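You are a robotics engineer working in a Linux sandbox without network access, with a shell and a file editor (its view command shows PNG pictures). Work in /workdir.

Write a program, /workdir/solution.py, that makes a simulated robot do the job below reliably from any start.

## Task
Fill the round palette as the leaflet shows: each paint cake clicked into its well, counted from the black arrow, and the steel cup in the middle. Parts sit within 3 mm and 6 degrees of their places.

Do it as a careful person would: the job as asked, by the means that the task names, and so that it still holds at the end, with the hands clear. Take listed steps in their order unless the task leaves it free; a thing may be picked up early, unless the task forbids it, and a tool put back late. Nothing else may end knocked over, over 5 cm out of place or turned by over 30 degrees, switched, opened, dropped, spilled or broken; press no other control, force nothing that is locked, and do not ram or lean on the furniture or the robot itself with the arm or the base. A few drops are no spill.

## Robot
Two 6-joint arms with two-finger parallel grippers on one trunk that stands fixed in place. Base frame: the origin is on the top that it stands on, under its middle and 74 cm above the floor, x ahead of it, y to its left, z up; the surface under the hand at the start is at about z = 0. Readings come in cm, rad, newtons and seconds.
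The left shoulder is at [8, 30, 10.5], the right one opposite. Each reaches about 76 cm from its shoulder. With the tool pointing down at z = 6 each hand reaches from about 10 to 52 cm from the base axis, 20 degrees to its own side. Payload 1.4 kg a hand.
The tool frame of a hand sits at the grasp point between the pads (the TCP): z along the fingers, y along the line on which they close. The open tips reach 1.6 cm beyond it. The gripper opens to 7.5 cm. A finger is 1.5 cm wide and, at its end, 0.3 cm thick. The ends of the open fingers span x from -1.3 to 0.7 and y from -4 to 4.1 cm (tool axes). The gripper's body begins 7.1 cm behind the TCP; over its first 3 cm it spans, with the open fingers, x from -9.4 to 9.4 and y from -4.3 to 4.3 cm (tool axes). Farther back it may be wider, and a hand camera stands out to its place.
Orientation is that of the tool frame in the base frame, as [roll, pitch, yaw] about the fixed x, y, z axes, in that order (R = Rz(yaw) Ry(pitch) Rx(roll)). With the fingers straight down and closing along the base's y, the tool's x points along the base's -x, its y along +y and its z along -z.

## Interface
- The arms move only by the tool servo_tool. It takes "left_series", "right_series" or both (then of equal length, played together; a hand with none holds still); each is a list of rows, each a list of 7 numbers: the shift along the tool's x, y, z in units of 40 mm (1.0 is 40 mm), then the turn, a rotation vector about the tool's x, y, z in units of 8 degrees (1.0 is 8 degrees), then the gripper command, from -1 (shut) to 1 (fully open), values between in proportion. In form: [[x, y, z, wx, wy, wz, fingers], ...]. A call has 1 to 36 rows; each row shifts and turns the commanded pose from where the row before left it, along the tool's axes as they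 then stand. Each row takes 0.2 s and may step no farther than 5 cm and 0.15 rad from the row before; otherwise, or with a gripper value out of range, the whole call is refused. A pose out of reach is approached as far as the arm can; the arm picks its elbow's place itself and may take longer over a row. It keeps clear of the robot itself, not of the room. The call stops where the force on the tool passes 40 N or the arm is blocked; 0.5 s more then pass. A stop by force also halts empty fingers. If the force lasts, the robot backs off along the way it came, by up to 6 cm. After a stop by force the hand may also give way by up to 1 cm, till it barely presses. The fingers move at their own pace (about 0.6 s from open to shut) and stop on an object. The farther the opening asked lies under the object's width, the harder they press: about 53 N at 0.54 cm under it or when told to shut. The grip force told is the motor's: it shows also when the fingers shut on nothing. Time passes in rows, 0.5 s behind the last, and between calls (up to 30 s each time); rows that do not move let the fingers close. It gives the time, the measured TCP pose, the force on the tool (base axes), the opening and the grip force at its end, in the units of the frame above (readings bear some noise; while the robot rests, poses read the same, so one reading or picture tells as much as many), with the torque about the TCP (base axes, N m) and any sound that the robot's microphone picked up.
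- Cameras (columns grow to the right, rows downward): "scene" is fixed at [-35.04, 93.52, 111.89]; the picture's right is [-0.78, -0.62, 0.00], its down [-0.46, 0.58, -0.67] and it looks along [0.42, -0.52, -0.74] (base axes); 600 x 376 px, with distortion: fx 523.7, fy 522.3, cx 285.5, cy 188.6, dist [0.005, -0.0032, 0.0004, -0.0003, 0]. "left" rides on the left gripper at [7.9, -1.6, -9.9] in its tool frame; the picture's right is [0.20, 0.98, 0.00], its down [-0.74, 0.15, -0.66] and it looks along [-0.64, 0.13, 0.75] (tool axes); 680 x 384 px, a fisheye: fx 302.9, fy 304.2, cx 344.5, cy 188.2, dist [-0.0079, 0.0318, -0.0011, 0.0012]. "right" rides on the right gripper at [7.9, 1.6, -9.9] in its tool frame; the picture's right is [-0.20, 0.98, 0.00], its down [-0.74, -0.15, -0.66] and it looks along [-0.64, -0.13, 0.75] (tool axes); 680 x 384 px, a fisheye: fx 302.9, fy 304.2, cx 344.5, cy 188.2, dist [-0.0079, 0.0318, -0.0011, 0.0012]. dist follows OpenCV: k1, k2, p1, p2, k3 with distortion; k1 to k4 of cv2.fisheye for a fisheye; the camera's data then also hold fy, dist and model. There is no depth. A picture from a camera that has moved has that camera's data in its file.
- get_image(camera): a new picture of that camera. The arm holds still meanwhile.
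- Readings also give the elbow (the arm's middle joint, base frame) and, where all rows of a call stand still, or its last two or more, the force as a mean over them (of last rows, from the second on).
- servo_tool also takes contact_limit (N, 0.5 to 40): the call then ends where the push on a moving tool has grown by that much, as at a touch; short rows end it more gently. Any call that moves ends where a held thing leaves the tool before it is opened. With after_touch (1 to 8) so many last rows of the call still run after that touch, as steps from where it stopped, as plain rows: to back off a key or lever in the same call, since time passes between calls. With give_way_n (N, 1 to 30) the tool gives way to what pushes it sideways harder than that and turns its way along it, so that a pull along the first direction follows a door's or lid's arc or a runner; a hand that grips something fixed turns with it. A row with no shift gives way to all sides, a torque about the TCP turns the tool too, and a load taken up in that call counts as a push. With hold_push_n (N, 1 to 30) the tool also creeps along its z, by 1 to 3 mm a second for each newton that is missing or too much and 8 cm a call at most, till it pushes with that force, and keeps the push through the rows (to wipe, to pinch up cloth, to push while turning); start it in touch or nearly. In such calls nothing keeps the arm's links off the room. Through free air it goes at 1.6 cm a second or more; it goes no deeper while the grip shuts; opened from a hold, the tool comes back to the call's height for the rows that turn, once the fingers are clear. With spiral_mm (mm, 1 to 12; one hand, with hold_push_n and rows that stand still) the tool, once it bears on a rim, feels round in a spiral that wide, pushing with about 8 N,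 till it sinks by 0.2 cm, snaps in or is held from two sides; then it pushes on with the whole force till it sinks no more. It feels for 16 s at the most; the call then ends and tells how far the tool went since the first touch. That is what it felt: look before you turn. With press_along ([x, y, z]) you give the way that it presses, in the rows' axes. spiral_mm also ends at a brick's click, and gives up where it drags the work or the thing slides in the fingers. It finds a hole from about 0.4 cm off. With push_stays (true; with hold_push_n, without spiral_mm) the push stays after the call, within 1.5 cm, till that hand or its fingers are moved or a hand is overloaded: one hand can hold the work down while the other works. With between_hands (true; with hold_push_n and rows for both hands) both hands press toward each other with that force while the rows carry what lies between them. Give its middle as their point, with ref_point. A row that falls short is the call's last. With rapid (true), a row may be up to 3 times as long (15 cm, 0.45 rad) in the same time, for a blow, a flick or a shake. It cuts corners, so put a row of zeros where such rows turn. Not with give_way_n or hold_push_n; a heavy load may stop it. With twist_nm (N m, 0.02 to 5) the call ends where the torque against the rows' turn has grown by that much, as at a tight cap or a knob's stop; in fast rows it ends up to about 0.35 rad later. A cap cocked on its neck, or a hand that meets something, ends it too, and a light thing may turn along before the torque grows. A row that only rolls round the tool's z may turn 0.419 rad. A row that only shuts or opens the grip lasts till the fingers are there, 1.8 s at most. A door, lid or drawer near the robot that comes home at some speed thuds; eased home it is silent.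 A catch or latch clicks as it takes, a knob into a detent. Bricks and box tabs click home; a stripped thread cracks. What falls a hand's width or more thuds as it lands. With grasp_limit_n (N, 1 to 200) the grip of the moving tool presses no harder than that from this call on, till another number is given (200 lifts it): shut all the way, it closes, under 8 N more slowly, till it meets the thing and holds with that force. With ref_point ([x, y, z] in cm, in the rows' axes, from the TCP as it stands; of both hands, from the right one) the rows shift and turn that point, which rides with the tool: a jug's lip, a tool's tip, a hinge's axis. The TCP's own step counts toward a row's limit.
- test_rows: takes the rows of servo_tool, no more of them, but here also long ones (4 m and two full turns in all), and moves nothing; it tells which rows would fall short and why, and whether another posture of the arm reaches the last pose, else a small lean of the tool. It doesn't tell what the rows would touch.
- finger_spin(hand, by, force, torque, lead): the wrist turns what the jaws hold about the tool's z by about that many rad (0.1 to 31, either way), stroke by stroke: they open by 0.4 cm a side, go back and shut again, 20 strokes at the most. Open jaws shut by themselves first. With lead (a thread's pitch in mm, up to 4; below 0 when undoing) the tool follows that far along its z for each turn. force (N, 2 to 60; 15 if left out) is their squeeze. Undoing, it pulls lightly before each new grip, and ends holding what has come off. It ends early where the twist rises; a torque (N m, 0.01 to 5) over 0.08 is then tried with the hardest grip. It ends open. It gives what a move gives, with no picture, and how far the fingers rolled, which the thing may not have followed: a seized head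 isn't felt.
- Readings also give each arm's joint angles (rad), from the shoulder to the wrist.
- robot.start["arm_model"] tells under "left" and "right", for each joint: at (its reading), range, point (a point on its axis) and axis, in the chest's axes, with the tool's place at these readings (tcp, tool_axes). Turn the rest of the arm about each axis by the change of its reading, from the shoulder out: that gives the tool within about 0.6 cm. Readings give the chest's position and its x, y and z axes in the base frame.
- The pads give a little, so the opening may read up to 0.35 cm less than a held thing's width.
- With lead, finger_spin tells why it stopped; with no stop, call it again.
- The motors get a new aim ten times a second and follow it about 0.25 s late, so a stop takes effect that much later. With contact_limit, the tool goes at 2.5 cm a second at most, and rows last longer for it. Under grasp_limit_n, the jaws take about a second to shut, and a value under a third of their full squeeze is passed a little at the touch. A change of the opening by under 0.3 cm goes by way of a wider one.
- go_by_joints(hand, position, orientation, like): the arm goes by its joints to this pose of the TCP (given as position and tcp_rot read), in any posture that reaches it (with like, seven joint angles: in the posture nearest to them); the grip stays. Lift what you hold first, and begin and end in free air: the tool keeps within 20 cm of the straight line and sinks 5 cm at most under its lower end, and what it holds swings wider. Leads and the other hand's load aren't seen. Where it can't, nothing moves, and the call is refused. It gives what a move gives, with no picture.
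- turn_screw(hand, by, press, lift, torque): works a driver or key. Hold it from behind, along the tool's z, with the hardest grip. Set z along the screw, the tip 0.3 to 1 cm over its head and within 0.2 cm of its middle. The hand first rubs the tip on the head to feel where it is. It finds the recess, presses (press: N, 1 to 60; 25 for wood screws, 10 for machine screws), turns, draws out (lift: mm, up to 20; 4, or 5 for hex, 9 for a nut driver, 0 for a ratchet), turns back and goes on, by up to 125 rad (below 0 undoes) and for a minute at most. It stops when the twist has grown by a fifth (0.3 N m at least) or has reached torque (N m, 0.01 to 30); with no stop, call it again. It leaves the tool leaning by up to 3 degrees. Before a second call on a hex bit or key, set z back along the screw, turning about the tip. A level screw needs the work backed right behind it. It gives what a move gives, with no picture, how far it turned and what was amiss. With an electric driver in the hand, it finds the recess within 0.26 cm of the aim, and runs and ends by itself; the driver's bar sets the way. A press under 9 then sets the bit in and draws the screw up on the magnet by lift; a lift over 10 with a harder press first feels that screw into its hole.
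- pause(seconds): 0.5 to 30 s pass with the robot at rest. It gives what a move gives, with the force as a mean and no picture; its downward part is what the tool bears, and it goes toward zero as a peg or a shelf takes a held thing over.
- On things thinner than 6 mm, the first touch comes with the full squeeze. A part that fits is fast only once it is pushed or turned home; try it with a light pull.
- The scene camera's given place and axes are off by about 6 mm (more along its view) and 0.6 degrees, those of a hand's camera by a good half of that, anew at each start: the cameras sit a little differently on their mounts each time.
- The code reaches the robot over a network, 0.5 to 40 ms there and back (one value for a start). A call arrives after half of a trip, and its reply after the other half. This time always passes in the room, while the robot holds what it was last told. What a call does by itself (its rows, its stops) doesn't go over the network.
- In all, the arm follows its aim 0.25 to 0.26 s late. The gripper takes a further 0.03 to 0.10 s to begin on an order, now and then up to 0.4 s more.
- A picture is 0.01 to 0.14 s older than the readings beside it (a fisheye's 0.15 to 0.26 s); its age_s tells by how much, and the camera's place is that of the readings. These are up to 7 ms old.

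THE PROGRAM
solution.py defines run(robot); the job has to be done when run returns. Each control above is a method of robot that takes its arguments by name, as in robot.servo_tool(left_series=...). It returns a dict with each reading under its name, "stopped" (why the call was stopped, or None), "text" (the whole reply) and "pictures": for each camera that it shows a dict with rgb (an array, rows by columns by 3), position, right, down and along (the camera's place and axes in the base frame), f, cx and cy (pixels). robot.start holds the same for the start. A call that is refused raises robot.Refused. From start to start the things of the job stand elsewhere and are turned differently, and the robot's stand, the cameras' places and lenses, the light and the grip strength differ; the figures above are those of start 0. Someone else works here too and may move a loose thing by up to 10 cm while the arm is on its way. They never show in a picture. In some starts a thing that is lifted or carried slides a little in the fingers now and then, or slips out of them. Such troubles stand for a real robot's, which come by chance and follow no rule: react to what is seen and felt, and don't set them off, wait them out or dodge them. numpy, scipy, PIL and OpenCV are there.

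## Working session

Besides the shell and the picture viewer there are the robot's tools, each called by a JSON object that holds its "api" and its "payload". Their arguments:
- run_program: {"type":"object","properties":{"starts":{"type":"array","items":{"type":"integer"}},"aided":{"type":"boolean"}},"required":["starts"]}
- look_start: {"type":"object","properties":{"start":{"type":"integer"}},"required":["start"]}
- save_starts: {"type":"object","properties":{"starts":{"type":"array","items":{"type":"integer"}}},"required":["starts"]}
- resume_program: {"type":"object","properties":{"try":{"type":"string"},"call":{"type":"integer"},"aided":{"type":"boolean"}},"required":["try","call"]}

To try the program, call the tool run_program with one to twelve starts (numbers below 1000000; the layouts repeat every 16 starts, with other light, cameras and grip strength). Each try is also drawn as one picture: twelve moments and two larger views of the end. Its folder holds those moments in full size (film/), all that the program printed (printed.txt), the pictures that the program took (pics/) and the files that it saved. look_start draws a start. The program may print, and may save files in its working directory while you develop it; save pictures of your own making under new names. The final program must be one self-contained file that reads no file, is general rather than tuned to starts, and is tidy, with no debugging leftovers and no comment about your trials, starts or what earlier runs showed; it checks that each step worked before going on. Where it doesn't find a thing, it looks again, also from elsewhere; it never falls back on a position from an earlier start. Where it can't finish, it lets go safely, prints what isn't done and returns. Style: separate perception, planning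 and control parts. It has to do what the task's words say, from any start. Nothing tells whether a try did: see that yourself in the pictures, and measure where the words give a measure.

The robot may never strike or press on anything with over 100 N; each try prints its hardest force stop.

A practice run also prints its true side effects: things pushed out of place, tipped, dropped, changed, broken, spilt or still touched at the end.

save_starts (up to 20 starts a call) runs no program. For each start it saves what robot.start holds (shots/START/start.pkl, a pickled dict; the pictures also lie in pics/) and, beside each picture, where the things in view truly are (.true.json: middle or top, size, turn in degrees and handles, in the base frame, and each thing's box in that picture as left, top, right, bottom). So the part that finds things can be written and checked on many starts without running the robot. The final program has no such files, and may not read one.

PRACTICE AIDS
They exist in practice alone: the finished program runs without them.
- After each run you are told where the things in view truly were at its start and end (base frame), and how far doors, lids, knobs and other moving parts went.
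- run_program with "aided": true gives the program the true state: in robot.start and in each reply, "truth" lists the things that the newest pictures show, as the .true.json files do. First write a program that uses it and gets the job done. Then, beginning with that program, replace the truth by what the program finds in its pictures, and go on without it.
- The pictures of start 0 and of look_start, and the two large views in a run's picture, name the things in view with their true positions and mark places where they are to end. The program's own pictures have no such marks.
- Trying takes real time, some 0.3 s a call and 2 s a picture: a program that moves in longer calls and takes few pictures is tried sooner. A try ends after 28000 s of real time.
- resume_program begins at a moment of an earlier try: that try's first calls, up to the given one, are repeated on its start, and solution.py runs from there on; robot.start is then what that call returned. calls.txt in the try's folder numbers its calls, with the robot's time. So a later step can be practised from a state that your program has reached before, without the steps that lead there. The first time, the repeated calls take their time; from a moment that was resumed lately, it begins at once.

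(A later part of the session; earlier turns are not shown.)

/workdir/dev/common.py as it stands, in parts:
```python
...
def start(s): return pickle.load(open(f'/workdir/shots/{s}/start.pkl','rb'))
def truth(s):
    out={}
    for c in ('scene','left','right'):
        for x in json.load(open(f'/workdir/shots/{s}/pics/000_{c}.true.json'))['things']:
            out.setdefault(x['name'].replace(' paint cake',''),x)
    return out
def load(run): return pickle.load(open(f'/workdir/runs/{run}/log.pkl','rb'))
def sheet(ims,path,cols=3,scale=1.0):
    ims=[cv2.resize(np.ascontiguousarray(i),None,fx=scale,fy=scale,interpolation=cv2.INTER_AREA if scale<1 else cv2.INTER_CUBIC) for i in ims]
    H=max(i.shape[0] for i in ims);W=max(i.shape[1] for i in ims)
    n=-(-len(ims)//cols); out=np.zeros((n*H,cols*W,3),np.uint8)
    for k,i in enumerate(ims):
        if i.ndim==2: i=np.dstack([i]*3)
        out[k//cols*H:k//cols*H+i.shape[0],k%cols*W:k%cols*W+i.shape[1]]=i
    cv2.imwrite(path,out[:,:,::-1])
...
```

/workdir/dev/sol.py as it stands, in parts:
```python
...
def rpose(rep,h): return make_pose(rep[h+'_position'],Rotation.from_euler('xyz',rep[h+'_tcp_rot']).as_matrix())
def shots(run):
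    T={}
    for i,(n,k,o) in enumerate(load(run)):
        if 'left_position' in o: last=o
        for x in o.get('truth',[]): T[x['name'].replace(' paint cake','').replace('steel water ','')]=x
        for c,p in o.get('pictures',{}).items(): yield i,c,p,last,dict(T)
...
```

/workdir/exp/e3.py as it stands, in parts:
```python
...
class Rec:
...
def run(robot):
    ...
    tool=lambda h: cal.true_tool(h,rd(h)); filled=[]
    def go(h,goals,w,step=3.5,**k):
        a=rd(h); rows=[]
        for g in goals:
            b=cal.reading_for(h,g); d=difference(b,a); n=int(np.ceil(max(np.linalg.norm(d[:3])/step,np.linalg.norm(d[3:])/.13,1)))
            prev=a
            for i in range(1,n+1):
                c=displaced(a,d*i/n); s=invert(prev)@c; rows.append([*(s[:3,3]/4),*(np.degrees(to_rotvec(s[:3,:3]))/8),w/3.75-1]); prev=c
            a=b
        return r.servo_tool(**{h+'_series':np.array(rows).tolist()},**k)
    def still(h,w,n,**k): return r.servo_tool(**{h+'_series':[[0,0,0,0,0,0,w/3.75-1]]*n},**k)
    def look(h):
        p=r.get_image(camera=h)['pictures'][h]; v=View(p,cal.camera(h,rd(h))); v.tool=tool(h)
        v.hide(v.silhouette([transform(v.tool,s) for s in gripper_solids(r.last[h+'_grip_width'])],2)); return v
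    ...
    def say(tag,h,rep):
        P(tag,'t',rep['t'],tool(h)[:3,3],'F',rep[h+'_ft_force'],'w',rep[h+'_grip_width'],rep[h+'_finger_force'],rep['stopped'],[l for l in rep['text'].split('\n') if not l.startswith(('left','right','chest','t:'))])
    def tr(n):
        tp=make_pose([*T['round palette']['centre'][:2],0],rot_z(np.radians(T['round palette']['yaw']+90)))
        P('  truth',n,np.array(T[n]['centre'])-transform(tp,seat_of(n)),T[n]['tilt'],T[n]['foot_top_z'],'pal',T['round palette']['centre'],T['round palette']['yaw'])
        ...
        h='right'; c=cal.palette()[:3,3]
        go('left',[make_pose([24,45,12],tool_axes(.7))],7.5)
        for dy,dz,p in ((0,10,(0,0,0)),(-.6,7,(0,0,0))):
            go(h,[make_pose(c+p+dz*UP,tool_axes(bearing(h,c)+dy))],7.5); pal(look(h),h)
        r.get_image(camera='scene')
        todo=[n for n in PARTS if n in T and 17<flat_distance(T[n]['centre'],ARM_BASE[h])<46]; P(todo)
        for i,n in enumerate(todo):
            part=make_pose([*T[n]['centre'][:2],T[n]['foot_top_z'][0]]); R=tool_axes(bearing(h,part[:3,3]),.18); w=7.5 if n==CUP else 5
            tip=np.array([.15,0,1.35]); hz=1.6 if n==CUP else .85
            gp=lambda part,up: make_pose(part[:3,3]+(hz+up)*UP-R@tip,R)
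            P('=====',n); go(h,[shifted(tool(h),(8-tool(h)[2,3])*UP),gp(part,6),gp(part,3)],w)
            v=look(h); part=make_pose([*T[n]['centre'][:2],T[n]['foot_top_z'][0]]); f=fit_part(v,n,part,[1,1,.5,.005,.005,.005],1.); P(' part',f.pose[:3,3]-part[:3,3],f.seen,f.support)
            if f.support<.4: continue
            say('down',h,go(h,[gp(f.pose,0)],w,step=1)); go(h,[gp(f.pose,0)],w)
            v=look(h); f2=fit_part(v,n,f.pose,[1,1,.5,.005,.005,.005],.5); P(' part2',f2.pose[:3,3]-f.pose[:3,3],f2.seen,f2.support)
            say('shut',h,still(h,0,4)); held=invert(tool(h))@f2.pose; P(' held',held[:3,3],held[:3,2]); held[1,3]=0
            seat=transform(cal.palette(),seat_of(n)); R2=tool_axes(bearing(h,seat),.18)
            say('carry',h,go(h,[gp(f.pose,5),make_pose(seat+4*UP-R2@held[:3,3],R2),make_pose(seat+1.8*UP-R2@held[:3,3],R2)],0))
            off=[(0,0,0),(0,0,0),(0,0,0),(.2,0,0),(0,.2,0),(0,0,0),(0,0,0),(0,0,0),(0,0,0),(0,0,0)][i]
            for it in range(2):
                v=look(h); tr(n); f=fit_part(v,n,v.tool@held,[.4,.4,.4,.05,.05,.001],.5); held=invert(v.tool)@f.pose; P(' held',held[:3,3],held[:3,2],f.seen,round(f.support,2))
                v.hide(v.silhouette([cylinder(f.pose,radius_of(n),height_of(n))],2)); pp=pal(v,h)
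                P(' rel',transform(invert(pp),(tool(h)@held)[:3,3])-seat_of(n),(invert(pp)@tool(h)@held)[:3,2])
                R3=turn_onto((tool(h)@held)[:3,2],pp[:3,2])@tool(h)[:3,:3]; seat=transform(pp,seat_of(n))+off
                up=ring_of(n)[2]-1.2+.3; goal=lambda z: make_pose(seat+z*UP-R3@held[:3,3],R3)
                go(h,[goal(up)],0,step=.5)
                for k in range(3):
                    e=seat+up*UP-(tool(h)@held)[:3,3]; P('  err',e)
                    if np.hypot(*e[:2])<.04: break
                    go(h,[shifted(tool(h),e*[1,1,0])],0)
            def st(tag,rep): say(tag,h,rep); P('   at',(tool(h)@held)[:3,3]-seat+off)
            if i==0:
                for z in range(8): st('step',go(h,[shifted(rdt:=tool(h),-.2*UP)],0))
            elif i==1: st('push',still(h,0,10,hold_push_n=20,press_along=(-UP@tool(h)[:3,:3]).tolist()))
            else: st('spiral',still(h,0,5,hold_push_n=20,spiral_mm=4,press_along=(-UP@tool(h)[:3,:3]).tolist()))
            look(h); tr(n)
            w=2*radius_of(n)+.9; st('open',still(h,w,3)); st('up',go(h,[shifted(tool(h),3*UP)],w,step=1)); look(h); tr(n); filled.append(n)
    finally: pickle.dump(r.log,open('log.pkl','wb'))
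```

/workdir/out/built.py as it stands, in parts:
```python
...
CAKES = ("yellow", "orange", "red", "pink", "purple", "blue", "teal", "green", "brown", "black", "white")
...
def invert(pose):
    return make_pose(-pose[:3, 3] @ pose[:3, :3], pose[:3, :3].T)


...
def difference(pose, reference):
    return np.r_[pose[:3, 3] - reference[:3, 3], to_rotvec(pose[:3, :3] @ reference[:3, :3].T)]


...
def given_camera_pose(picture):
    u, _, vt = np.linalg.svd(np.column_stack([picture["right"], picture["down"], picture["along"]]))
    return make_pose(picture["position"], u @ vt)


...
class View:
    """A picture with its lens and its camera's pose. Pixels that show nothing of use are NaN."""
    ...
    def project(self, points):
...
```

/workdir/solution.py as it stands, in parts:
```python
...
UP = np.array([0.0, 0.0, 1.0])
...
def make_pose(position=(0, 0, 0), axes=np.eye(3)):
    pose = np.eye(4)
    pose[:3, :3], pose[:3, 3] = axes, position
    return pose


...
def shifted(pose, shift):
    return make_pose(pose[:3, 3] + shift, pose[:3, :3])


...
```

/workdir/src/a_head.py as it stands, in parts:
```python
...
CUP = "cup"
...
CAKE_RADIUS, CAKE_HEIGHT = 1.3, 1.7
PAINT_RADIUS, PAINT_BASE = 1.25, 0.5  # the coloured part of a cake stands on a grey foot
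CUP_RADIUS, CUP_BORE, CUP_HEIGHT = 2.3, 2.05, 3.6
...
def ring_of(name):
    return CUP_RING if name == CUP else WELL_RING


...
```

```bash
cd /workdir && cat > dev/t_age.py <<'E'
from sol import *
L=load('005_start13'); m=None
for i,c,p,rep,T in shots('005_start13'):
    if c!='right': continue
    if m is None: m=invert(rpose(rep,c))@given_camera_pose(p); print({k:v for k,v in p.items() if k!='rgb'})
    d=difference(given_camera_pose(p)@invert(m),rpose(rep,c)); print(i,d[:3],np.degrees(d[3:]),p.get('age_s'),rep['t'],L[i][2].get('t'), L[i][2]['text'][:100] if i==3 else '')
    if i>70: break
E
python dev/t_age.py; head -30 runs/005_start13/calls.txt | cut -c1-150
```

```text
{'position': array([ 32.  , -28.27,  23.03]), 'right': array([0.21, 0.98, 0.  ]), 'down': array([ 0.73, -0.16,  0.66]), 'along': array([ 0.65, -0.13, -0.75]), 'f': 302.9, 'cx': 344.5, 'cy': 188.2, 'fy': 304.2, 'dist': array([-0.01,  0.03, -0.  ,  0.  ]), 'model': 'fisheye', 'age_s': 0.209}
0 [0. 0. 0.] [-0. -0.  0.] 0.209 0.0 0.0 
3 [-0.08 -0.08  0.04] [ 0.01  0.04 -0.01] 0.205 3.8 None taken
5 [-0.02 -0.03 -0.01] [ 0.04 -0.   -0.05] 0.231 5.6 None 
8 [ 0.14 -0.03 -0.02] [-0.01 -0.05 -0.06] 0.222 9.0 None 
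11 [ 0.14 -0.02 -0.  ] [ 0.01 -0.1  -0.11] 0.206 11.1 None 
14 [-0.04 -0.04  0.03] [ 0.03 -0.06 -0.06] 0.227 16.0 None 
19 [-0.02 -0.03  0.02] [ 0.08 -0.08 -0.02] 0.208 19.6 None 
32 [-0.03 -0.04  0.01] [-0.   -0.05 -0.03] 0.222 28.2 None 
35 [-0.01 -0.02 -0.01] [0.04 0.   0.03] 0.209 30.7 None 
37 [ 0.   -0.01 -0.02] [ 0.09 -0.    0.01] 0.22 32.6 None 
40 [ 0.01 -0.    0.01] [-0.04  0.02  0.01] 0.228 34.7 None 
43 [-0.07 -0.07 -0.01] [ 0.01 -0.01 -0.04] 0.23 39.0 None 
48 [-0.08 -0.08 -0.03] [-0.02 -0.08 -0.03] 0.214 42.5 None 
54 [-0.08 -0.06  0.02] [ 0.03 -0.11 -0.08] 0.213 48.0 None 
57 [-0.08 -0.09 -0.01] [ 0.07 -0.12 -0.05] 0.234 50.5 None 
59 [-0.08 -0.11 -0.  ] [ 0.02 -0.05  0.01] 0.211 52.6 None 
62 [-0.07 -0.12  0.02] [ 0.05 -0.09 -0.05] 0.229 54.7 None 
65 [-0.08 -0.07  0.  ] [-0.    0.03  0.  ] 0.22 58.2 None 
70 [-0.09 -0.08  0.02] [ 0.01 -0.02 -0.04] 0.215 61.6 None 
76 [-0.12 -0.09  0.01] [-0.   -0.1  -0.06] 0.22 81.3 None 
1 2.1 s servo_tool
2 3.8 s servo_tool
3 3.8 s get_image
4 5.6 s servo_tool
5 5.6 s get_image
6 5.7 s get_image
7 9.0 s servo_tool
8 9.0 s get_image
9 10.3 s servo_tool
10 11.1 s servo_tool
11 11.1 s get_image
12 13.0 s servo_tool
13 16.0 s servo_tool
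14 16.0 s get_image
15 17.4 s servo_tool
16 18.1 s servo_tool
17 18.8 s servo_tool
18 19.6 s servo_tool
19 19.6 s get_image
20 20.4 s servo_tool
21 21.1 s servo_tool
22 21.8 s servo_tool
23 22.5 s servo_tool
24 23.2 s servo_tool
25 23.9 s servo_tool
26 24.7 s servo_tool
27 25.4 s servo_tool
28 26.1 s servo_tool
29 26.8 s servo_tool
30 27.5 s servo_tool
```

```bash
cd /workdir && sed -i 's/PAINT_RADIUS, PAINT_BASE = 1.25, 0.5/PAINT_RADIUS, PAINT_BASE = 1.27, 0.5/' src/a_head.py && python - <<'E'
s=open('exp/e3.py').read()
s=s.replace("return r.servo_tool(**{h+'_series':np.array(rows).tolist()},**k)","return r.servo_tool(**{h+'_series':np.array(rows+[[0]*6+[w/3.75-1]]*rest).tolist()},**k)").replace("step=3.5,**k","step=3.5,rest=2,**k")
s=s.replace("tip=np.array([.15,0,1.35]); hz=1.6 if n==CUP else .85","tip=np.array([.1,0,1.68]); hz=1.8 if n==CUP else .85")
s=s.replace("say('down',h,go(h,[gp(f.pose,0)],w,step=1)); go(h,[gp(f.pose,0)],w)","say('down',h,go(h,[gp(f.pose,.5)],w,step=1))")
s=s.replace("say('shut',h,still(h,0,4))","go(h,[gp(f2.pose,0)],w,step=.3,rest=0); say('shut',h,still(h,0,4))")
s=s.replace("off=[(0,0,0),(0,0,0),(0,0,0),(.2,0,0),(0,.2,0),","off=[(0,0,0),(0,0,0),(.15,0,0),(0,.2,0),(.3,0,0),")
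s=s.replace("up=ring_of(n)[2]-1.2+.3;","up=ring_of(n)[2]-1.2+.4;")
a=s.index("            if i==0:"); b=s.index("            look(h); tr(n)\n")
s=s[:a]+'''            def steps(w):
                for z in range(16):
                    rep=go(h,[shifted(tool(h),-.15*UP)],w,rest=0); st('step',rep)
                    if rep[h+'_ft_force'][2]>30 or rep['stopped']: break
            look(h); tr(n)
            if i in (0,2): steps(0)
            elif i==1: st('push',still(h,0,15,hold_push_n=25,press_along=(-UP@tool(h)[:3,:3]).tolist()))
            elif i==5 and n!=CUP:
                st('touch',go(h,[shifted(tool(h),-1.5*UP)],0,step=.1,rest=0,contact_limit=4)); look(h); tr(n); st('open',still(h,3.5,3)); go(h,[shifted(tool(h),2*UP)],3.5); still(h,0,4)
                go(h,[make_pose(seat+2.3*UP-R3@[.5,0,1.6],R3)],0); look(h); tr(n); steps(0); look(h); tr(n); go(h,[shifted(tool(h),3*UP)],0)
            else: st('spiral',still(h,0,5,hold_push_n=25,spiral_mm=4,press_along=(-UP@tool(h)[:3,:3]).tolist()))
'''+s[b:]
open('exp/e4.py','w').write(s)
E
cat src/*.py exp/e4.py > solution.py
```

```text
(no output)
```

{"api": "run_program", "payload": {"starts": [13], "aided": true}}

```text
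start 13: the program ran to its end; ended at 219 s after 166 calls; force stops 0; side effects: none; picture: runs/006_start13/film.png
truly, at the start (base frame, cm): round palette middle [31.5, -11.0, 1.0], turned -90.0 degrees; steel water cup middle [36.0, -48.3, 1.8], turned 20.0 degrees; yellow paint cake middle [15.9, -34.6, 0.9], turned -173.0 degrees; orange paint cake middle [17.0, 24.4, 0.9], turned 177.0 degrees; red paint cake middle [27.6, -49.7, 0.9], turned -7.0 degrees; pink paint cake middle [30.8, 9.2, 1.5], turned -172.0 degrees; purple paint cake middle [44.9, 4.3, 0.9], turned -135.0 degrees; blue paint cake middle [45.1, -27.3, 0.9], turned 32.0 degrees; teal paint cake middle [24.7, 5.6, 1.5], turned 116.0 degrees; green paint cake middle [9.7, -14.4, 0.9], turned -93.0 degrees; brown paint cake middle [17.4, -14.4, 0.9], turned -131.0 degrees; black paint cake middle [45.0, -12.0, 0.9], turned -177.0 degrees; white paint cake middle [10.9, -4.0, 0.9], turned -173.0 degrees; second cake board middle [31.5, -33.0, 0.5], turned -90.0 degrees; first cake board middle [31.5, 11.0, 0.5], turned -90.0 degrees; colour wheel leaflet middle [58.4, -6.1, 13.3], turned -90.0 degrees
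truly, at the end (base frame, cm): round palette middle [31.5, -11.0, 1.0], turned -90.0 degrees; steel water cup middle [31.6, -11.0, 3.0], turned 87.0 degrees; yellow paint cake middle [15.9, -34.6, 0.9], turned -173.0 degrees; orange paint cake middle [17.0, 24.4, 0.9], turned 177.0 degrees; red paint cake middle [31.5, -19.0, 2.2], turned 60.0 degrees; pink paint cake middle [30.8, 9.2, 1.5], turned -172.0 degrees; purple paint cake middle [44.9, 4.3, 0.9], turned -135.0 degrees; blue paint cake middle [23.5, -11.0, 2.1], turned 75.0 degrees; teal paint cake middle [24.6, -7.0, 2.1], turned 106.0 degrees; green paint cake middle [9.7, -14.4, 0.9], turned -93.0 degrees; brown paint cake middle [31.5, -3.0, 2.2], turned -131.0 degrees; black paint cake middle [35.5, -4.1, 2.2], turned 165.0 degrees; white paint cake middle [10.9, -4.0, 0.9], turned -173.0 degrees; first cake board middle [31.5, 11.0, 0.5], turned -90.0 degrees; second cake board middle [31.5, -33.0, 0.5], turned -90.0 degrees; colour wheel leaflet middle [58.4, -6.1, 13.3], turned -90.0 degrees
```

```bash
cd /workdir && cut -c1-220 runs/006_start13/out.txt | sed 's/None \[\]//; s/pal \[31.5, -11.0, 1.0\] -90.0//' | awk '/   at /{printf " %s\n", $0; next} /step t|push t|spiral t|open t|up t|touch t/{printf "%s", $0; next} {print}' | sed -E 's/ t [0-9.]+ \[[^]]*\]//'
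```

```text
4  pal [-0.22 -0.05 -0.12] [ 0.51  0.8  -0.97] 609 0.89
6  pal [0.03 0.06 0.07] [ 0.1  -0.18 -0.05] 604 0.9
7 ['red', 'blue', 'teal', 'brown', 'black', 'white', 'cup']
7 ===== red
9  part [-0.08 -0.2  -0.14] 65 0.9230769230769231
10 down F [0.0, 0.1, 1.3] w 4.95 0.1 
11  part2 [0.07 0.01 0.01] 64 0.75
13 shut F [-0.6, 0.6, 0.1] w 2.43 53.2 
13  held [ 0.14 -0.01  2.48] [-0.18  0.   -0.98]
14 carry F [-0.2, 0.3, 2.2] w 2.43 53.2 
15   truth red [-0.4  -0.16  2.9 ] 1 [3.2, 4.9] 
15  held [ 0.22 -0.07  2.37] [-0.23  0.   -0.97] 35 0.97
15  pal [-0.01 -0.03 -0.07] [-0.01  0.36 -0.  ] 640 0.69
15  rel [-0.35 -0.18  1.98] [0.04 0.03 1.  ]
16   err [-0.19 -0.04  0.14]
17   err [-0.03 -0.05  0.18]
18   err [-0.02 -0.04  0.18]
20   truth red [-0.2  -0.06  1.6 ] 2 [1.9, 3.7] 
20  held [ 0.29 -0.06  2.3 ] [-0.25  0.   -0.97] 33 0.97
20  pal [ 0.01 -0.02  0.01] [ 0.13  0.23 -0.13] 632 0.63
20  rel [-0.15 -0.07  0.79] [0.03 0.02 1.  ]
21   err [-0.09 -0.08  0.01]
22   err [ 0.03 -0.04  0.03]
23   err [ 0.04 -0.04  0.03]
25   truth red [ 0.   -0.06  1.8 ] 4 [2.1, 4.0] 
26 step F [1.1, 1.1, 1.2] w 2.43 52.8  26    at [-0.03 -0.13  0.92]
27 step F [-0.1, -0.4, 1.8] w 2.43 53.0  27    at [ 0.05 -0.06  0.85]
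28 step F [-0.4, 1.0, 2.4] w 2.43 53.4  28    at [ 0.02 -0.07  0.67]
29 step F [1.2, 1.0, 2.5] w 2.43 52.8  29    at [-0.02 -0.08  0.52]
30 step F [-0.1, 1.1, 2.3] w 2.43 53.5  30    at [-0.01 -0.08  0.36]
31 step F [-0.4, 0.1, 1.5] w 2.43 53.4  31    at [ 0.01 -0.04  0.26]
32 step F [0.0, 1.5, 3.3] w 2.43 53.6  32    at [ 0.01 -0.05  0.08]
33 step F [0.5, 0.9, 6.5] w 2.43 53.4  33    at [-0.   -0.05  0.07]
34 step F [0.8, 2.1, 13.1] w 2.43 53.2  34    at [-0.01 -0.08  0.03]
35 step F [-1.4, -0.1, 17.1] w 2.43 53.4  35    at [-0.03 -0.07 -0.02]
36 step F [-0.7, 1.3, 21.0] w 2.43 53.0  36    at [-0.04 -0.07 -0.05]
37 step F [-1.2, -0.3, 23.8] w 2.43 53.0  37    at [-0.06 -0.09 -0.08]
38 step F [-1.3, -0.7, 23.4] w 2.43 53.2  38    at [-0.09 -0.04 -0.18]
39 step F [-2.8, 0.1, 25.3] w 2.43 53.1  39    at [-0.11 -0.1  -0.3 ]
40 step F [-2.7, -0.3, 27.7] w 2.43 53.4 None ['heard: snap'] 40    at [-0.31 -0.14 -0.46]
41 step F [-5.7, -2.1, 32.7] w 2.43 53.1 None ['heard: pop'] 41    at [-0.35 -0.14 -0.54]
42   truth red [ 0.   -0.06  0.9 ] 5 [1.1, 3.1] 
43 open F [-0.2, -0.4, 0.1] w 3.55 0.1  43    at [ 0.03 -0.    0.14]
44 up F [1.4, -0.6, -1.5] w 3.55 0.1  44    at [0.22 0.13 1.58]
45   truth red [0.   0.04 1.  ] 0 [1.3, 3.0] 
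45 ===== blue
47  part [ 0.14 -0.35 -0.15] 64 0.796875
48 down F [0.2, -0.2, 1.5] w 5.06 0.1 
49  part2 [-0.01 -0.16  0.07] 64 0.765625
51 shut F [4.3, 0.5, 2.2] w 2.41 53.0 
51  held [ 0.26 -0.14  2.47] [-0.18 -0.   -0.98]
52 carry F [-0.9, -0.9, 1.1] w 2.41 52.8 
53   truth blue [-0.16 -0.4   2.5 ] 0 [2.8, 4.5] 
53  held [ 0.35 -0.06  2.4 ] [-0.24 -0.01 -0.97] 36 0.94
53  pal [ 0.01 -0.12 -0.04] [-0.08  0.12 -0.08] 476 0.67
53  rel [-0.13 -0.43  1.68] [0.05 0.04 1.  ]
54   err [-0.12 -0.12  0.01]
55   err [-0.06 -0.06 -0.08]
56   err [-0.06 -0.05 -0.08]
58   truth blue [ 0.04 -0.1   1.9 ] 4 [2.1, 4.1] 
58  held [ 0.35 -0.05  2.39] [-0.24 -0.01 -0.97] 36 0.94
58  pal [-0.05  0.04  0.03] [-0.04  0.06  0.23] 476 0.65
58  rel [ 0.07 -0.1   1.04] [-0.   -0.01  1.  ]
59   err [ 0.08  0.06 -0.05]
60   err [ 0.04  0.02 -0.05]
61   err [-0.01  0.07  0.05]
63   truth blue [-0.06  0.    1.9 ] 3 [2.1, 4.0] 
64 push F [-0.8, -1.7, 24.6] w 2.41 52.6 None ['heard: snap'] 64    at [-0.08 -0.09 -0.39]
65   truth blue [0.04 0.   0.9 ] 3 [1.1, 3.0] 
66 open F [-0.4, -0.3, -0.2] w 3.55 0.0  66    at [0.1  0.01 0.03]
67 up F [2.2, 0.2, -2.7] w 3.55 0.2  67    at [0.09 0.21 1.84]
68   truth blue [0.04 0.   0.9 ] 0 [1.2, 2.9] 
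68 ===== teal
70  part [ 0.44 -0.07 -0.06] 64 0.8125
71 down F [-0.1, 0.4, 2.0] w 5.06 0.1 
72  part2 [-0.03 -0.05  0.08] 65 0.8153846153846154
74 shut F [-3.0, -4.7, -0.7] w 2.44 53.3 
74  held [0.26 0.18 2.54] [-0.17  0.   -0.99]
75 carry F [0.1, -0.7, 0.5] w 2.44 53.4 
76   truth teal [-0.04 -0.12  2.8 ] 0 [3.2, 4.9] 
76  held [ 0.35 -0.06  2.35] [-0.24  0.   -0.97] 36 0.97
76  pal [-0.    0.01  0.03] [ 0.11  0.04 -0.11] 548 0.72
76  rel [-0.08 -0.13  2.01] [0.04 0.05 1.  ]
77   err [0.03 0.07 0.17]
78   err [0.02 0.01 0.18]
79   truth teal [ 0.16 -0.02  1.6 ] 3 [1.9, 3.8] 
79  held [ 0.38 -0.06  2.32] [-0.25  0.01 -0.97] 36 0.97
79  pal [-0.01  0.01  0.03] [ 0.04 -0.03  0.06] 539 0.65
79  rel [ 0.13 -0.04  0.85] [-0.    0.01  1.  ]
80   err [ 0.01 -0.11  0.07]
81   err [-0.07 -0.01 -0.  ]
82   err [0.01 0.01 0.04]
83   truth teal [ 0.16 -0.02  1.7 ] 4 [2.0, 3.9] 
84 step F [1.8, 3.7, 0.2] w 2.44 53.1  84    at [ 0.1  -0.09  0.81]
85 step F [1.6, 2.1, 0.5] w 2.44 53.0  85    at [ 0.1  -0.1   0.71]
86 step F [0.0, 0.6, 2.1] w 2.44 53.2  86    at [ 0.12 -0.12  0.56]
87 step F [-2.0, -3.2, 0.4] w 2.44 53.2  87    at [ 0.05 -0.11  0.26]
88 step F [-2.5, -2.7, 0.0] w 2.44 53.0  88    at [ 0.09 -0.07  0.19]
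89 step F [-1.0, -0.7, 3.4] w 2.44 53.2 None ['heard: snap'] 89    at [ 0.04 -0.1   0.08]
90 step F [0.2, 1.3, 8.9] w 2.44 52.8  90    at [ 0.04 -0.12  0.04]
91 step F [0.1, 1.6, 13.8] w 2.44 52.9  91    at [ 0.06 -0.12  0.01]
92 step F [0.4, 1.8, 14.4] w 2.44 52.9  92    at [ 0.03 -0.11  0.01]
93 step F [-0.8, 1.3, 20.3] w 2.44 53.3  93    at [-0.01 -0.1  -0.04]
94 step F [-0.7, 0.4, 22.2] w 2.44 53.4  94    at [-0.03 -0.1  -0.07]
95 step F [-1.6, -1.0, 25.5] w 2.44 52.5  95    at [-0.04 -0.1  -0.15]
96 step F [-1.3, -0.4, 25.4] w 2.44 53.2  96    at [-0.08 -0.17 -0.31]
97 step F [-1.6, -0.3, 26.6] w 2.44 53.3  97    at [-0.17 -0.25 -0.49]
98 step F [-4.0, -3.9, 31.0] w 2.44 53.4  98    at [-0.21 -0.28 -0.55]
99   truth teal [ 0.06 -0.02  0.9 ] 3 [1.1, 3.0] 
100 open F [0.6, -0.3, -1.3] w 3.53 0.0  100    at [-0.04 -0.02  0.1 ]
101 up F [0.6, 0.0, -2.6] w 3.53 0.0  101    at [0.1  0.12 1.56]
102   truth teal [ 0.06 -0.02  0.9 ] 0 [1.2, 2.9] 
102 ===== brown
104  part [ 0.22 -0.12 -0.1 ] 64 0.875
105 down F [-0.8, 1.2, 1.5] w 5.05 0.1 
106  part2 [ 0.09 -0.01 -0.03] 65 0.8
108 shut F [0.2, -0.4, -0.7] w 2.42 53.1 
108  held [0.35 0.02 2.42] [-0.18 -0.   -0.98]
109 carry F [-0.5, 1.3, 1.7] w 2.42 51.9 
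110   truth brown [-0.4   0.26  3.  ] 1 [3.3, 5.0] 
110  held [ 0.41 -0.03  2.24] [-0.23 -0.02 -0.97] 35 0.94
110  pal [ 0.02 -0.05  0.01] [ 0.12 -0.12 -0.05] 457 0.83
110  rel [-0.37  0.29  2.11] [0.05 0.01 1.  ]
111   err [-0.1   0.17  0.24]
112   err [-0.08 -0.02  0.16]
113   err [-0.    0.12  0.15]
115   truth brown [0.2  0.06 1.8 ] 3 [2.0, 3.9] 
115  held [ 0.47 -0.03  2.19] [-0.24 -0.01 -0.97] 35 0.94
115  pal [-0.08  0.1   0.04] [ 0.1  -0.11  0.25] 442 0.76
115  rel [0.17 0.06 0.95] [0.   0.02 1.  ]
116   err [-0.06  0.15  0.14]
117   err [ 0.03 -0.01  0.11]
118   truth brown [0.   0.16 1.7 ] 4 [2.0, 3.8] 
119 spiral F [-2.6, -5.1, 12.1] w 2.42 52.5 None ['the right tool went since the first touch: [-0.16, -0.12, -0.29]'] 119    at [-0.12  0.09  0.12]
120   truth brown [-0.1   0.06  1.1 ] 4 [1.3, 3.3] 
121 open F [-1.2, -6.4, 11.0] w 3.47 0.0  121    at [ 0.09 -0.09  0.19]
122 up F [-0.3, -0.6, -1.8] w 3.51 0.1  122    at [0.06 1.06 2.42]
123   truth brown [ 0.   -0.04  1.  ] 0 [1.3, 3.0] 
123 ===== black
125  part [ 0.27 -0.15 -0.15] 65 0.9230769230769231
126 down F [-5.9, -3.9, -1.1] w 5.01 0.0 
127  part2 [-0.13 -0.8   0.11] 64 0.78125
129 shut F [1.1, 0.7, 0.4] w 2.43 52.9 
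129  held [0.44 0.02 2.49] [-0.18 -0.   -0.98]
130 carry F [0.5, -0.1, 1.1] w 2.43 53.3 
131   truth black [-0.02 -0.16  2.8 ] 1 [3.2, 4.9] 
131  held [ 0.26 -0.07  2.37] [-0.19 -0.01 -0.98] 36 0.78
131  pal [-0.05  0.01  0.02] [ 0.26 -0.    0.3 ] 354 0.84
131  rel [ 0.15 -0.07  1.84] [0.01 0.   1.  ]
132   err [ 0.06  0.04 -0.03]
133   err [-0.02 -0.01 -0.08]
134   truth black [ 0.08 -0.16  2.1 ] 1 [2.4, 4.1] 
134  held [ 0.29 -0.06  2.34] [-0.2  -0.02 -0.98] 36 0.81
134  pal [-0.04  0.04  0.04] [ 0.21 -0.01  0.19] 351 0.79
134  rel [ 0.29 -0.04  1.08] [0.01 0.   1.  ]
135   err [0.12 0.05 0.22]
136   err [-0.08 -0.1   0.11]
137   err [-0.1  -0.06  0.09]
139   truth black [ 0.08 -0.16  1.8 ] 2 [2.1, 3.9] 
140 spiral F [2.2, 1.7, 11.4] w 2.43 53.4 None ['the right tool went since the first touch: [0.04, 0.01, -0.02]'] 140    at [ 0.29 -0.06 -0.09]
141   truth black [ 0.08 -0.06  1.  ] 1 [1.3, 3.1] 
142 open F [0.5, 0.2, -0.5] w 3.52 0.1  142    at [0.24 0.01 0.02]
143 up F [-0.2, 0.1, -3.1] w 3.52 0.0  143    at [0.8  0.02 2.26]
144   truth black [-0.02 -0.06  1.  ] 0 [1.3, 3.0] 
144 ===== white
146  part [0.48 0.32 0.64] 64 0.328125
146 ===== cup
148  part [ 0.01 -0.45 -0.17] 80 0.6875
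149 down F [0.0, 0.0, 2.9] w 7.52 0.1 
150  part2 [ 0.1  -0.13 -0.03] 80 0.5125
152 shut F [1.3, 0.3, 1.7] w 4.41 52.2 
152  held [0.49 0.05 3.5 ] [-0.18  0.   -0.98]
153 carry F [-1.9, -1.1, 0.6] w 4.41 53.0 
154   truth cup [-0.3 -0.6  3.5] 1 [2.9, 6.6] 
154  held [ 0.68 -0.06  3.06] [-0.16  0.02 -0.99] 48 0.62
154  pal [ 0.02 -0.   -0.04] [-0.06 -0.02 -0.17] 338 0.76
154  rel [-0.22 -0.62  1.98] [-0.03  0.    1.  ]
155   err [-0.01 -0.21 -0.06]
156   err [ 0.01 -0.02  0.02]
157   truth cup [0.  0.  2.7] 1 [2.0, 5.7] 
157  held [ 0.81 -0.06  2.93] [-0.16  0.02 -0.99] 47 0.51
157  pal [0.03 0.   0.02] [ 0.02 -0.02 -0.21] 343 0.73
157  rel [-0.16 -0.08  1.21] [0.   0.01 1.  ]
158   err [ 0.14  0.04 -0.04]
159   err [0.06 0.05 0.01]
160   err [-0.02 -0.03 -0.11]
162   truth cup [0.1 0.1 2.7] 1 [2.0, 5.7] 
163 spiral F [-5.1, -3.4, 9.1] w 4.41 53.0 None ['the right tool went since the first touch: [0.08, -0.06, 0.04]'] 163    at [-0.02 -0.1   0.29]
164   truth cup [0.1 0.  1.9] 2 [1.2, 5.0] 
165 open F [-0.1, 0.9, -0.5] w 5.51 0.0  165    at [-0.06 -0.01  0.4 ]
166 up F [0.6, -0.5, -1.8] w 5.51 0.1  166    at [0.49 0.05 2.9 ]
167   truth cup [0.1 0.  1.8] 0 [1.2, 4.8] 
```

```bash
cd /workdir && cat > dev/m3.py <<'E'
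from sol import *
ims=[]
for s in (0,2,3,5,8,10,12,14,15):
    p=start(s)['pictures']['scene']; T=truth(s); v=View(p,given_camera_pose(p)); L=T['colour wheel leaflet']
    if s==0: print(L)
    c=v.project(np.array(L['centre'])-[8,0,0]).astype(int); print(s,p['position'])
    im=np.pad(p['rgb'],((120,120),(120,120),(0,0)))[c[1]+30:c[1]+210,c[0]:c[0]+240]
    ims.append(im)
sheet(ims,'out/a.png',3,2.7)
E
python dev/m3.py
```

```text
{'name': 'colour wheel leaflet', 'centre': [58.5, 24.7, 13.3], 'size': [42.0, 19.3, 26.5], 'yaw': -90.0, 'tilt': 0, 'foot_top_z': [0.0, 26.5], 'box': [85, 47, 242, 216]}
0 [-35.04  93.52 111.89]
2 [ -1.61 -11.86 102.38]
3 [  0.81  -9.41 102.32]
5 [-31.04 -63.71  70.2 ]
8 [ -46.28 -103.69  125.06]
10 [-23.02 -61.48 113.18]
12 [-50.96  58.82  98.58]Traceback (most recent call last):
  File "/workdir/dev/m3.py", line 4, in <module>
    p=start(s)['pictures']['scene']; T=truth(s); v=View(p,given_camera_pose(p)); L=T['colour wheel leaflet']
                                                                                   ~^^^^^^^^^^^^^^^^^^^^^^^^
KeyError: 'colour wheel leaflet'
```

View /workdir/out/a.png

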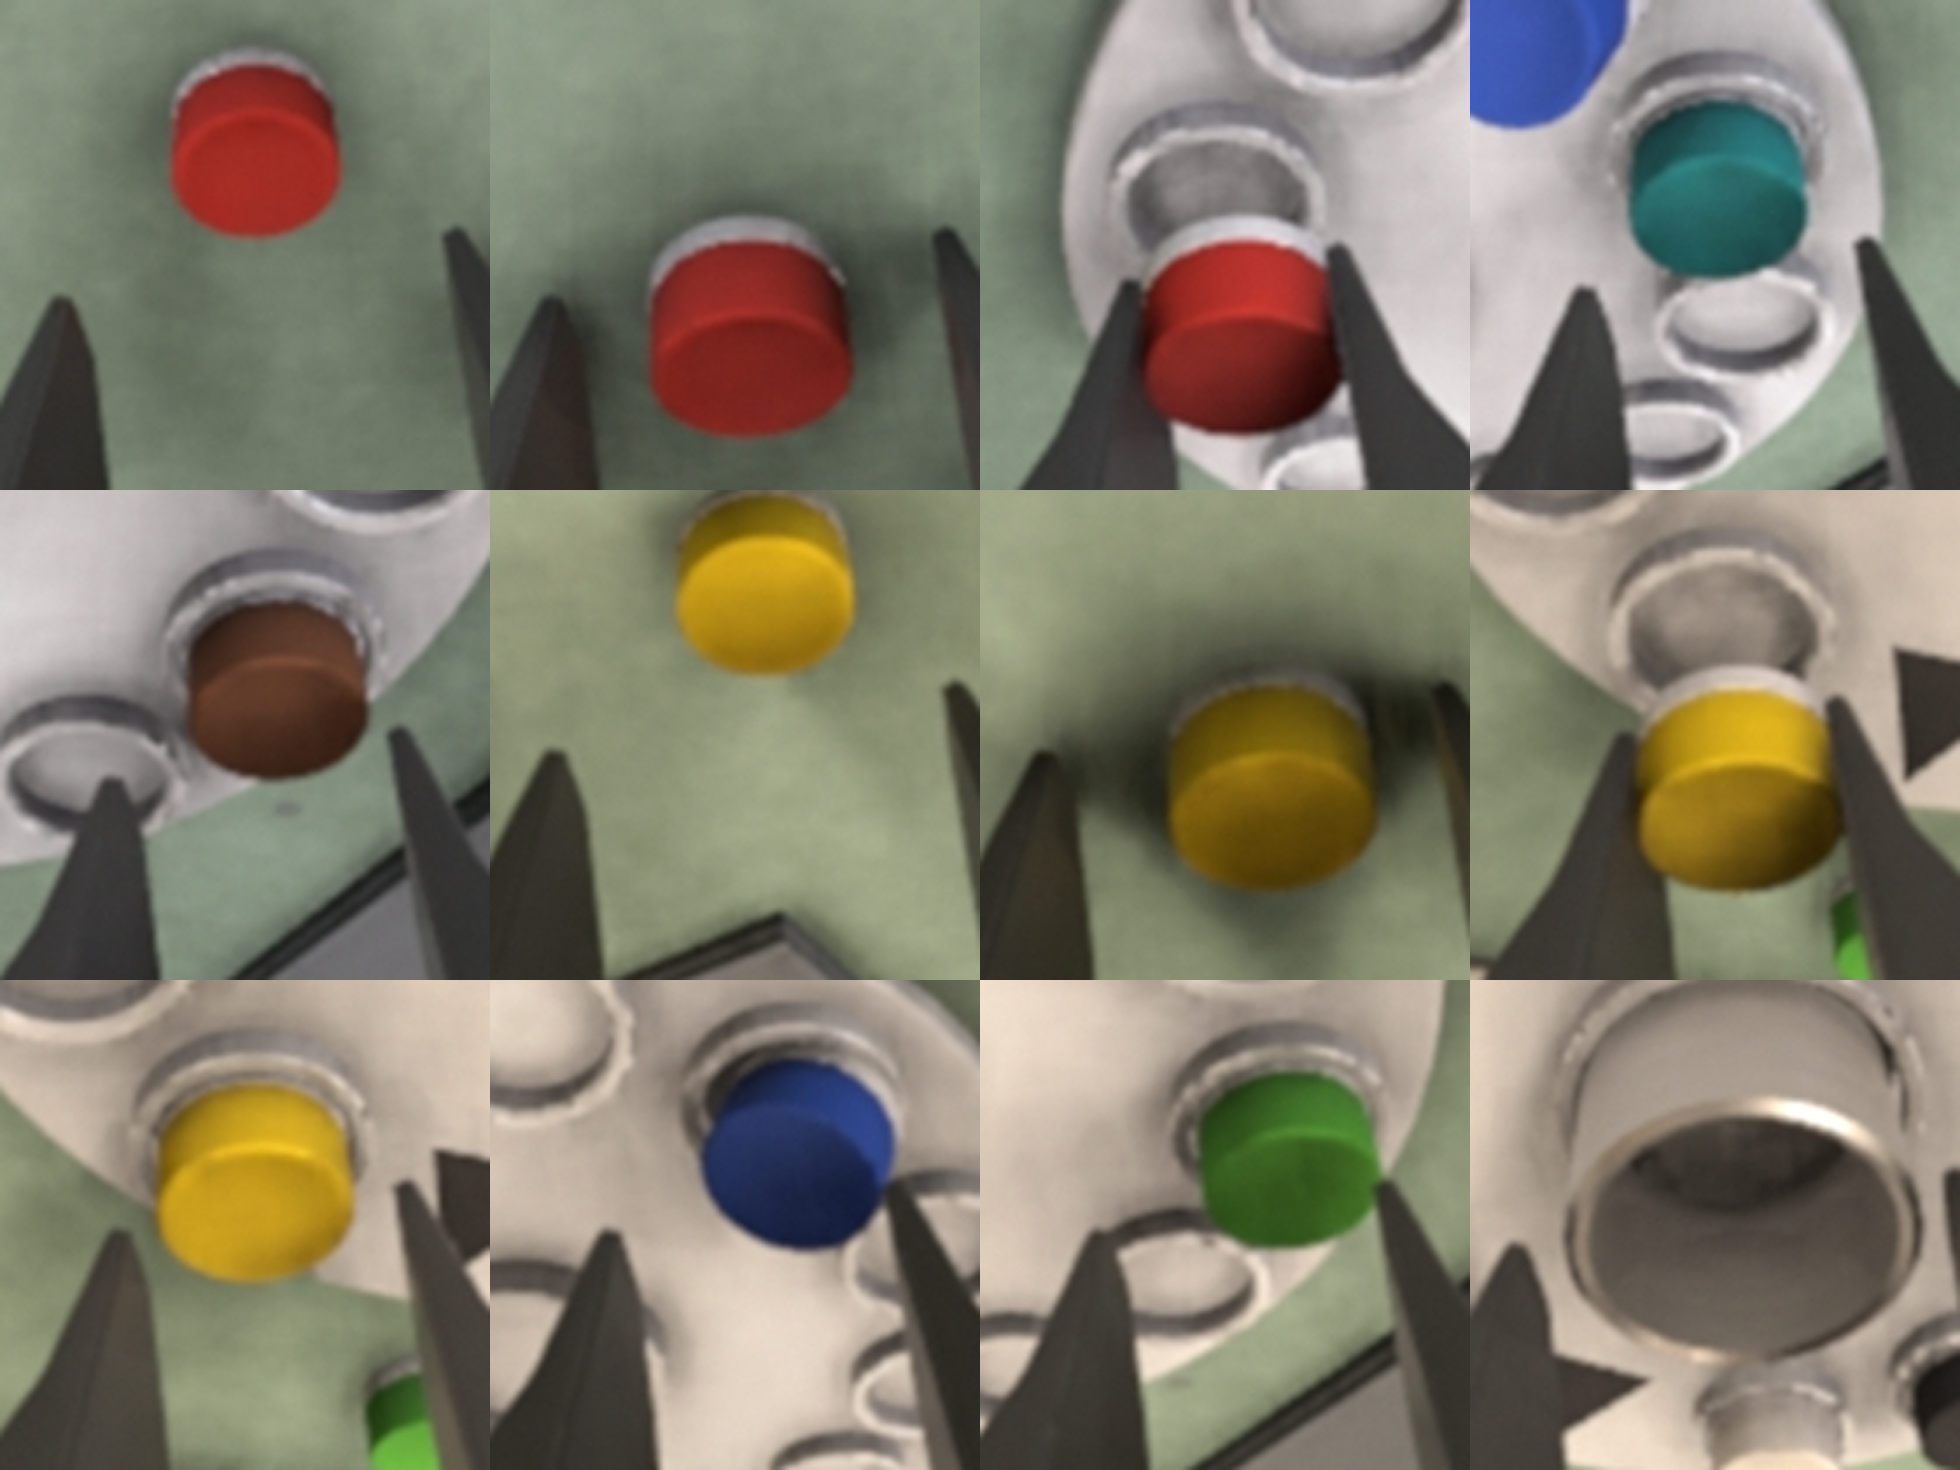

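```bash
cd /workdir && cat > dev/m4.py <<'E'
from sol import *
for s in range(20):
    T=truth(s); L=[(k,v['centre'],v['yaw']) for k,v in T.items() if 'leaf' in k]; print(s,T['round palette']['centre'],T['round palette']['yaw'],L,[k for k in T if k not in CAKES and 'leaf' not in k and 'palette' not in k and 'cup' not in k and 'board' not in k],[(v['centre'][:2],v['yaw']) for k,v in T.items() if 'board' in k])
E
python dev/m4.py; sed -i 's/12,14,15/12,13,15/' dev/m3.py; python dev/m3.py >/dev/null
```

```text
0 [28.4, 24.4, 1.0] -95.0 [('colour wheel leaflet', [58.5, 24.7, 13.3], -90.0)] [] [([31.5, 46.0], -90.0), ([31.5, 2.0], -90.0)]
1 [34.2, -16.9, 1.0] -93.0 [('colour wheel leaflet', [57.3, -13.3, 13.3], -90.0)] [] [([30.4, -40.2], -84.0), ([30.7, 4.8], -95.0)]
2 [31.2, -6.6, 1.0] -88.0 [('colour wheel leaflet', [59.7, -4.7, 13.3], -87.0)] [] [([31.5, -28.0], -90.0), ([30.7, 16.0], -92.0)]
3 [35.4, -2.1, 1.0] -87.0 [('colour wheel leaflet', [58.9, 2.7, 13.3], -89.0)] [] [([31.5, -23.0], -90.0), ([31.5, 21.0], -90.0)]
4 [30.9, -8.0, 1.0] -90.0 [('colour wheel leaflet', [60.1, -4.5, 13.3], -89.0)] [] [([31.5, -28.0], -90.0), ([31.5, 16.0], -90.0)]
5 [31.8, -4.8, 1.0] -90.0 [('colour wheel leaflet', [59.8, -8.3, 13.3], -87.0)] [] [([30.4, -26.6], -94.0), ([31.5, 16.0], -90.0)]
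6 [31.5, -11.0, 1.0] -90.0 [('colour wheel leaflet', [59.3, -15.4, 13.3], -90.0)] [] [([31.5, -33.0], -90.0), ([31.5, 11.0], -90.0)]
7 [31.5, -16.0, 1.0] -90.0 [('colour wheel leaflet', [58.9, -15.9, 13.3], -92.0)] [] [([31.5, -38.0], -90.0), ([31.5, 6.0], -90.0)]
8 [28.8, 3.1, 1.0] 175.0 [('colour wheel leaflet', [59.6, 6.9, 13.3], -89.0)] [] [([31.5, 26.0], -90.0), ([31.5, -18.0], -90.0)]
9 [31.3, 8.0, 1.0] -94.0 [('colour wheel leaflet', [59.0, 11.5, 13.3], -88.0)] [] [([31.5, 31.0], -90.0), ([32.9, -16.2], -101.0)]
10 [31.5, 4.0, 1.0] -90.0 [('colour wheel leaflet', [60.1, 5.7, 13.3], -90.0)] [] [([31.5, 26.0], -90.0), ([30.4, -17.5], -86.0)]
11 [30.4, -0.7, 1.0] -87.0 [('colour wheel leaflet', [55.4, 2.5, 13.3], -90.0)] [] [([26.5, -23.0], -90.0), ([25.0, 20.7], -90.0)]
12 [31.5, -6.0, 1.0] -90.0 [('colour wheel leaflet', [59.5, -5.7, 13.3], -89.0)] ['light switch rocker'] [([33.3, -26.7], -93.0), ([34.6, 15.4], -96.0)]
13 [31.5, -11.0, 1.0] -90.0 [('colour wheel leaflet', [58.4, -6.1, 13.3], -90.0)] [] [([31.5, -33.0], -90.0), ([31.5, 11.0], -90.0)]
14 [30.5, -16.2, 1.0] -96.0 [] [] [([31.5, -38.0], -90.0), ([31.5, 6.0], -90.0)]
15 [31.5, 14.0, 1.0] -90.0 [('colour wheel leaflet', [59.7, 15.2, 13.3], -89.0)] [] [([29.7, 34.9], -87.0), ([31.5, -8.0], -90.0)]
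16 [28.4, 24.4, 1.0] -95.0 [('colour wheel leaflet', [58.5, 24.7, 13.3], -90.0)] [] [([31.5, 46.0], -90.0), ([31.5, 2.0], -90.0)]
17 [34.2, -16.9, 1.0] -93.0 [('colour wheel leaflet', [57.3, -13.3, 13.3], -90.0)] [] [([30.4, -40.2], -84.0), ([30.7, 4.8], -95.0)]
18 [31.2, -6.6, 1.0] -88.0 [('colour wheel leaflet', [59.7, -4.7, 13.3], -87.0)] [] [([31.5, -28.0], -90.0), ([30.7, 16.0], -92.0)]
19 [35.4, -2.1, 1.0] -87.0 [('colour wheel leaflet', [58.9, 2.7, 13.3], -89.0)] [] [([31.5, -23.0], -90.0), ([31.5, 21.0], -90.0)]
```

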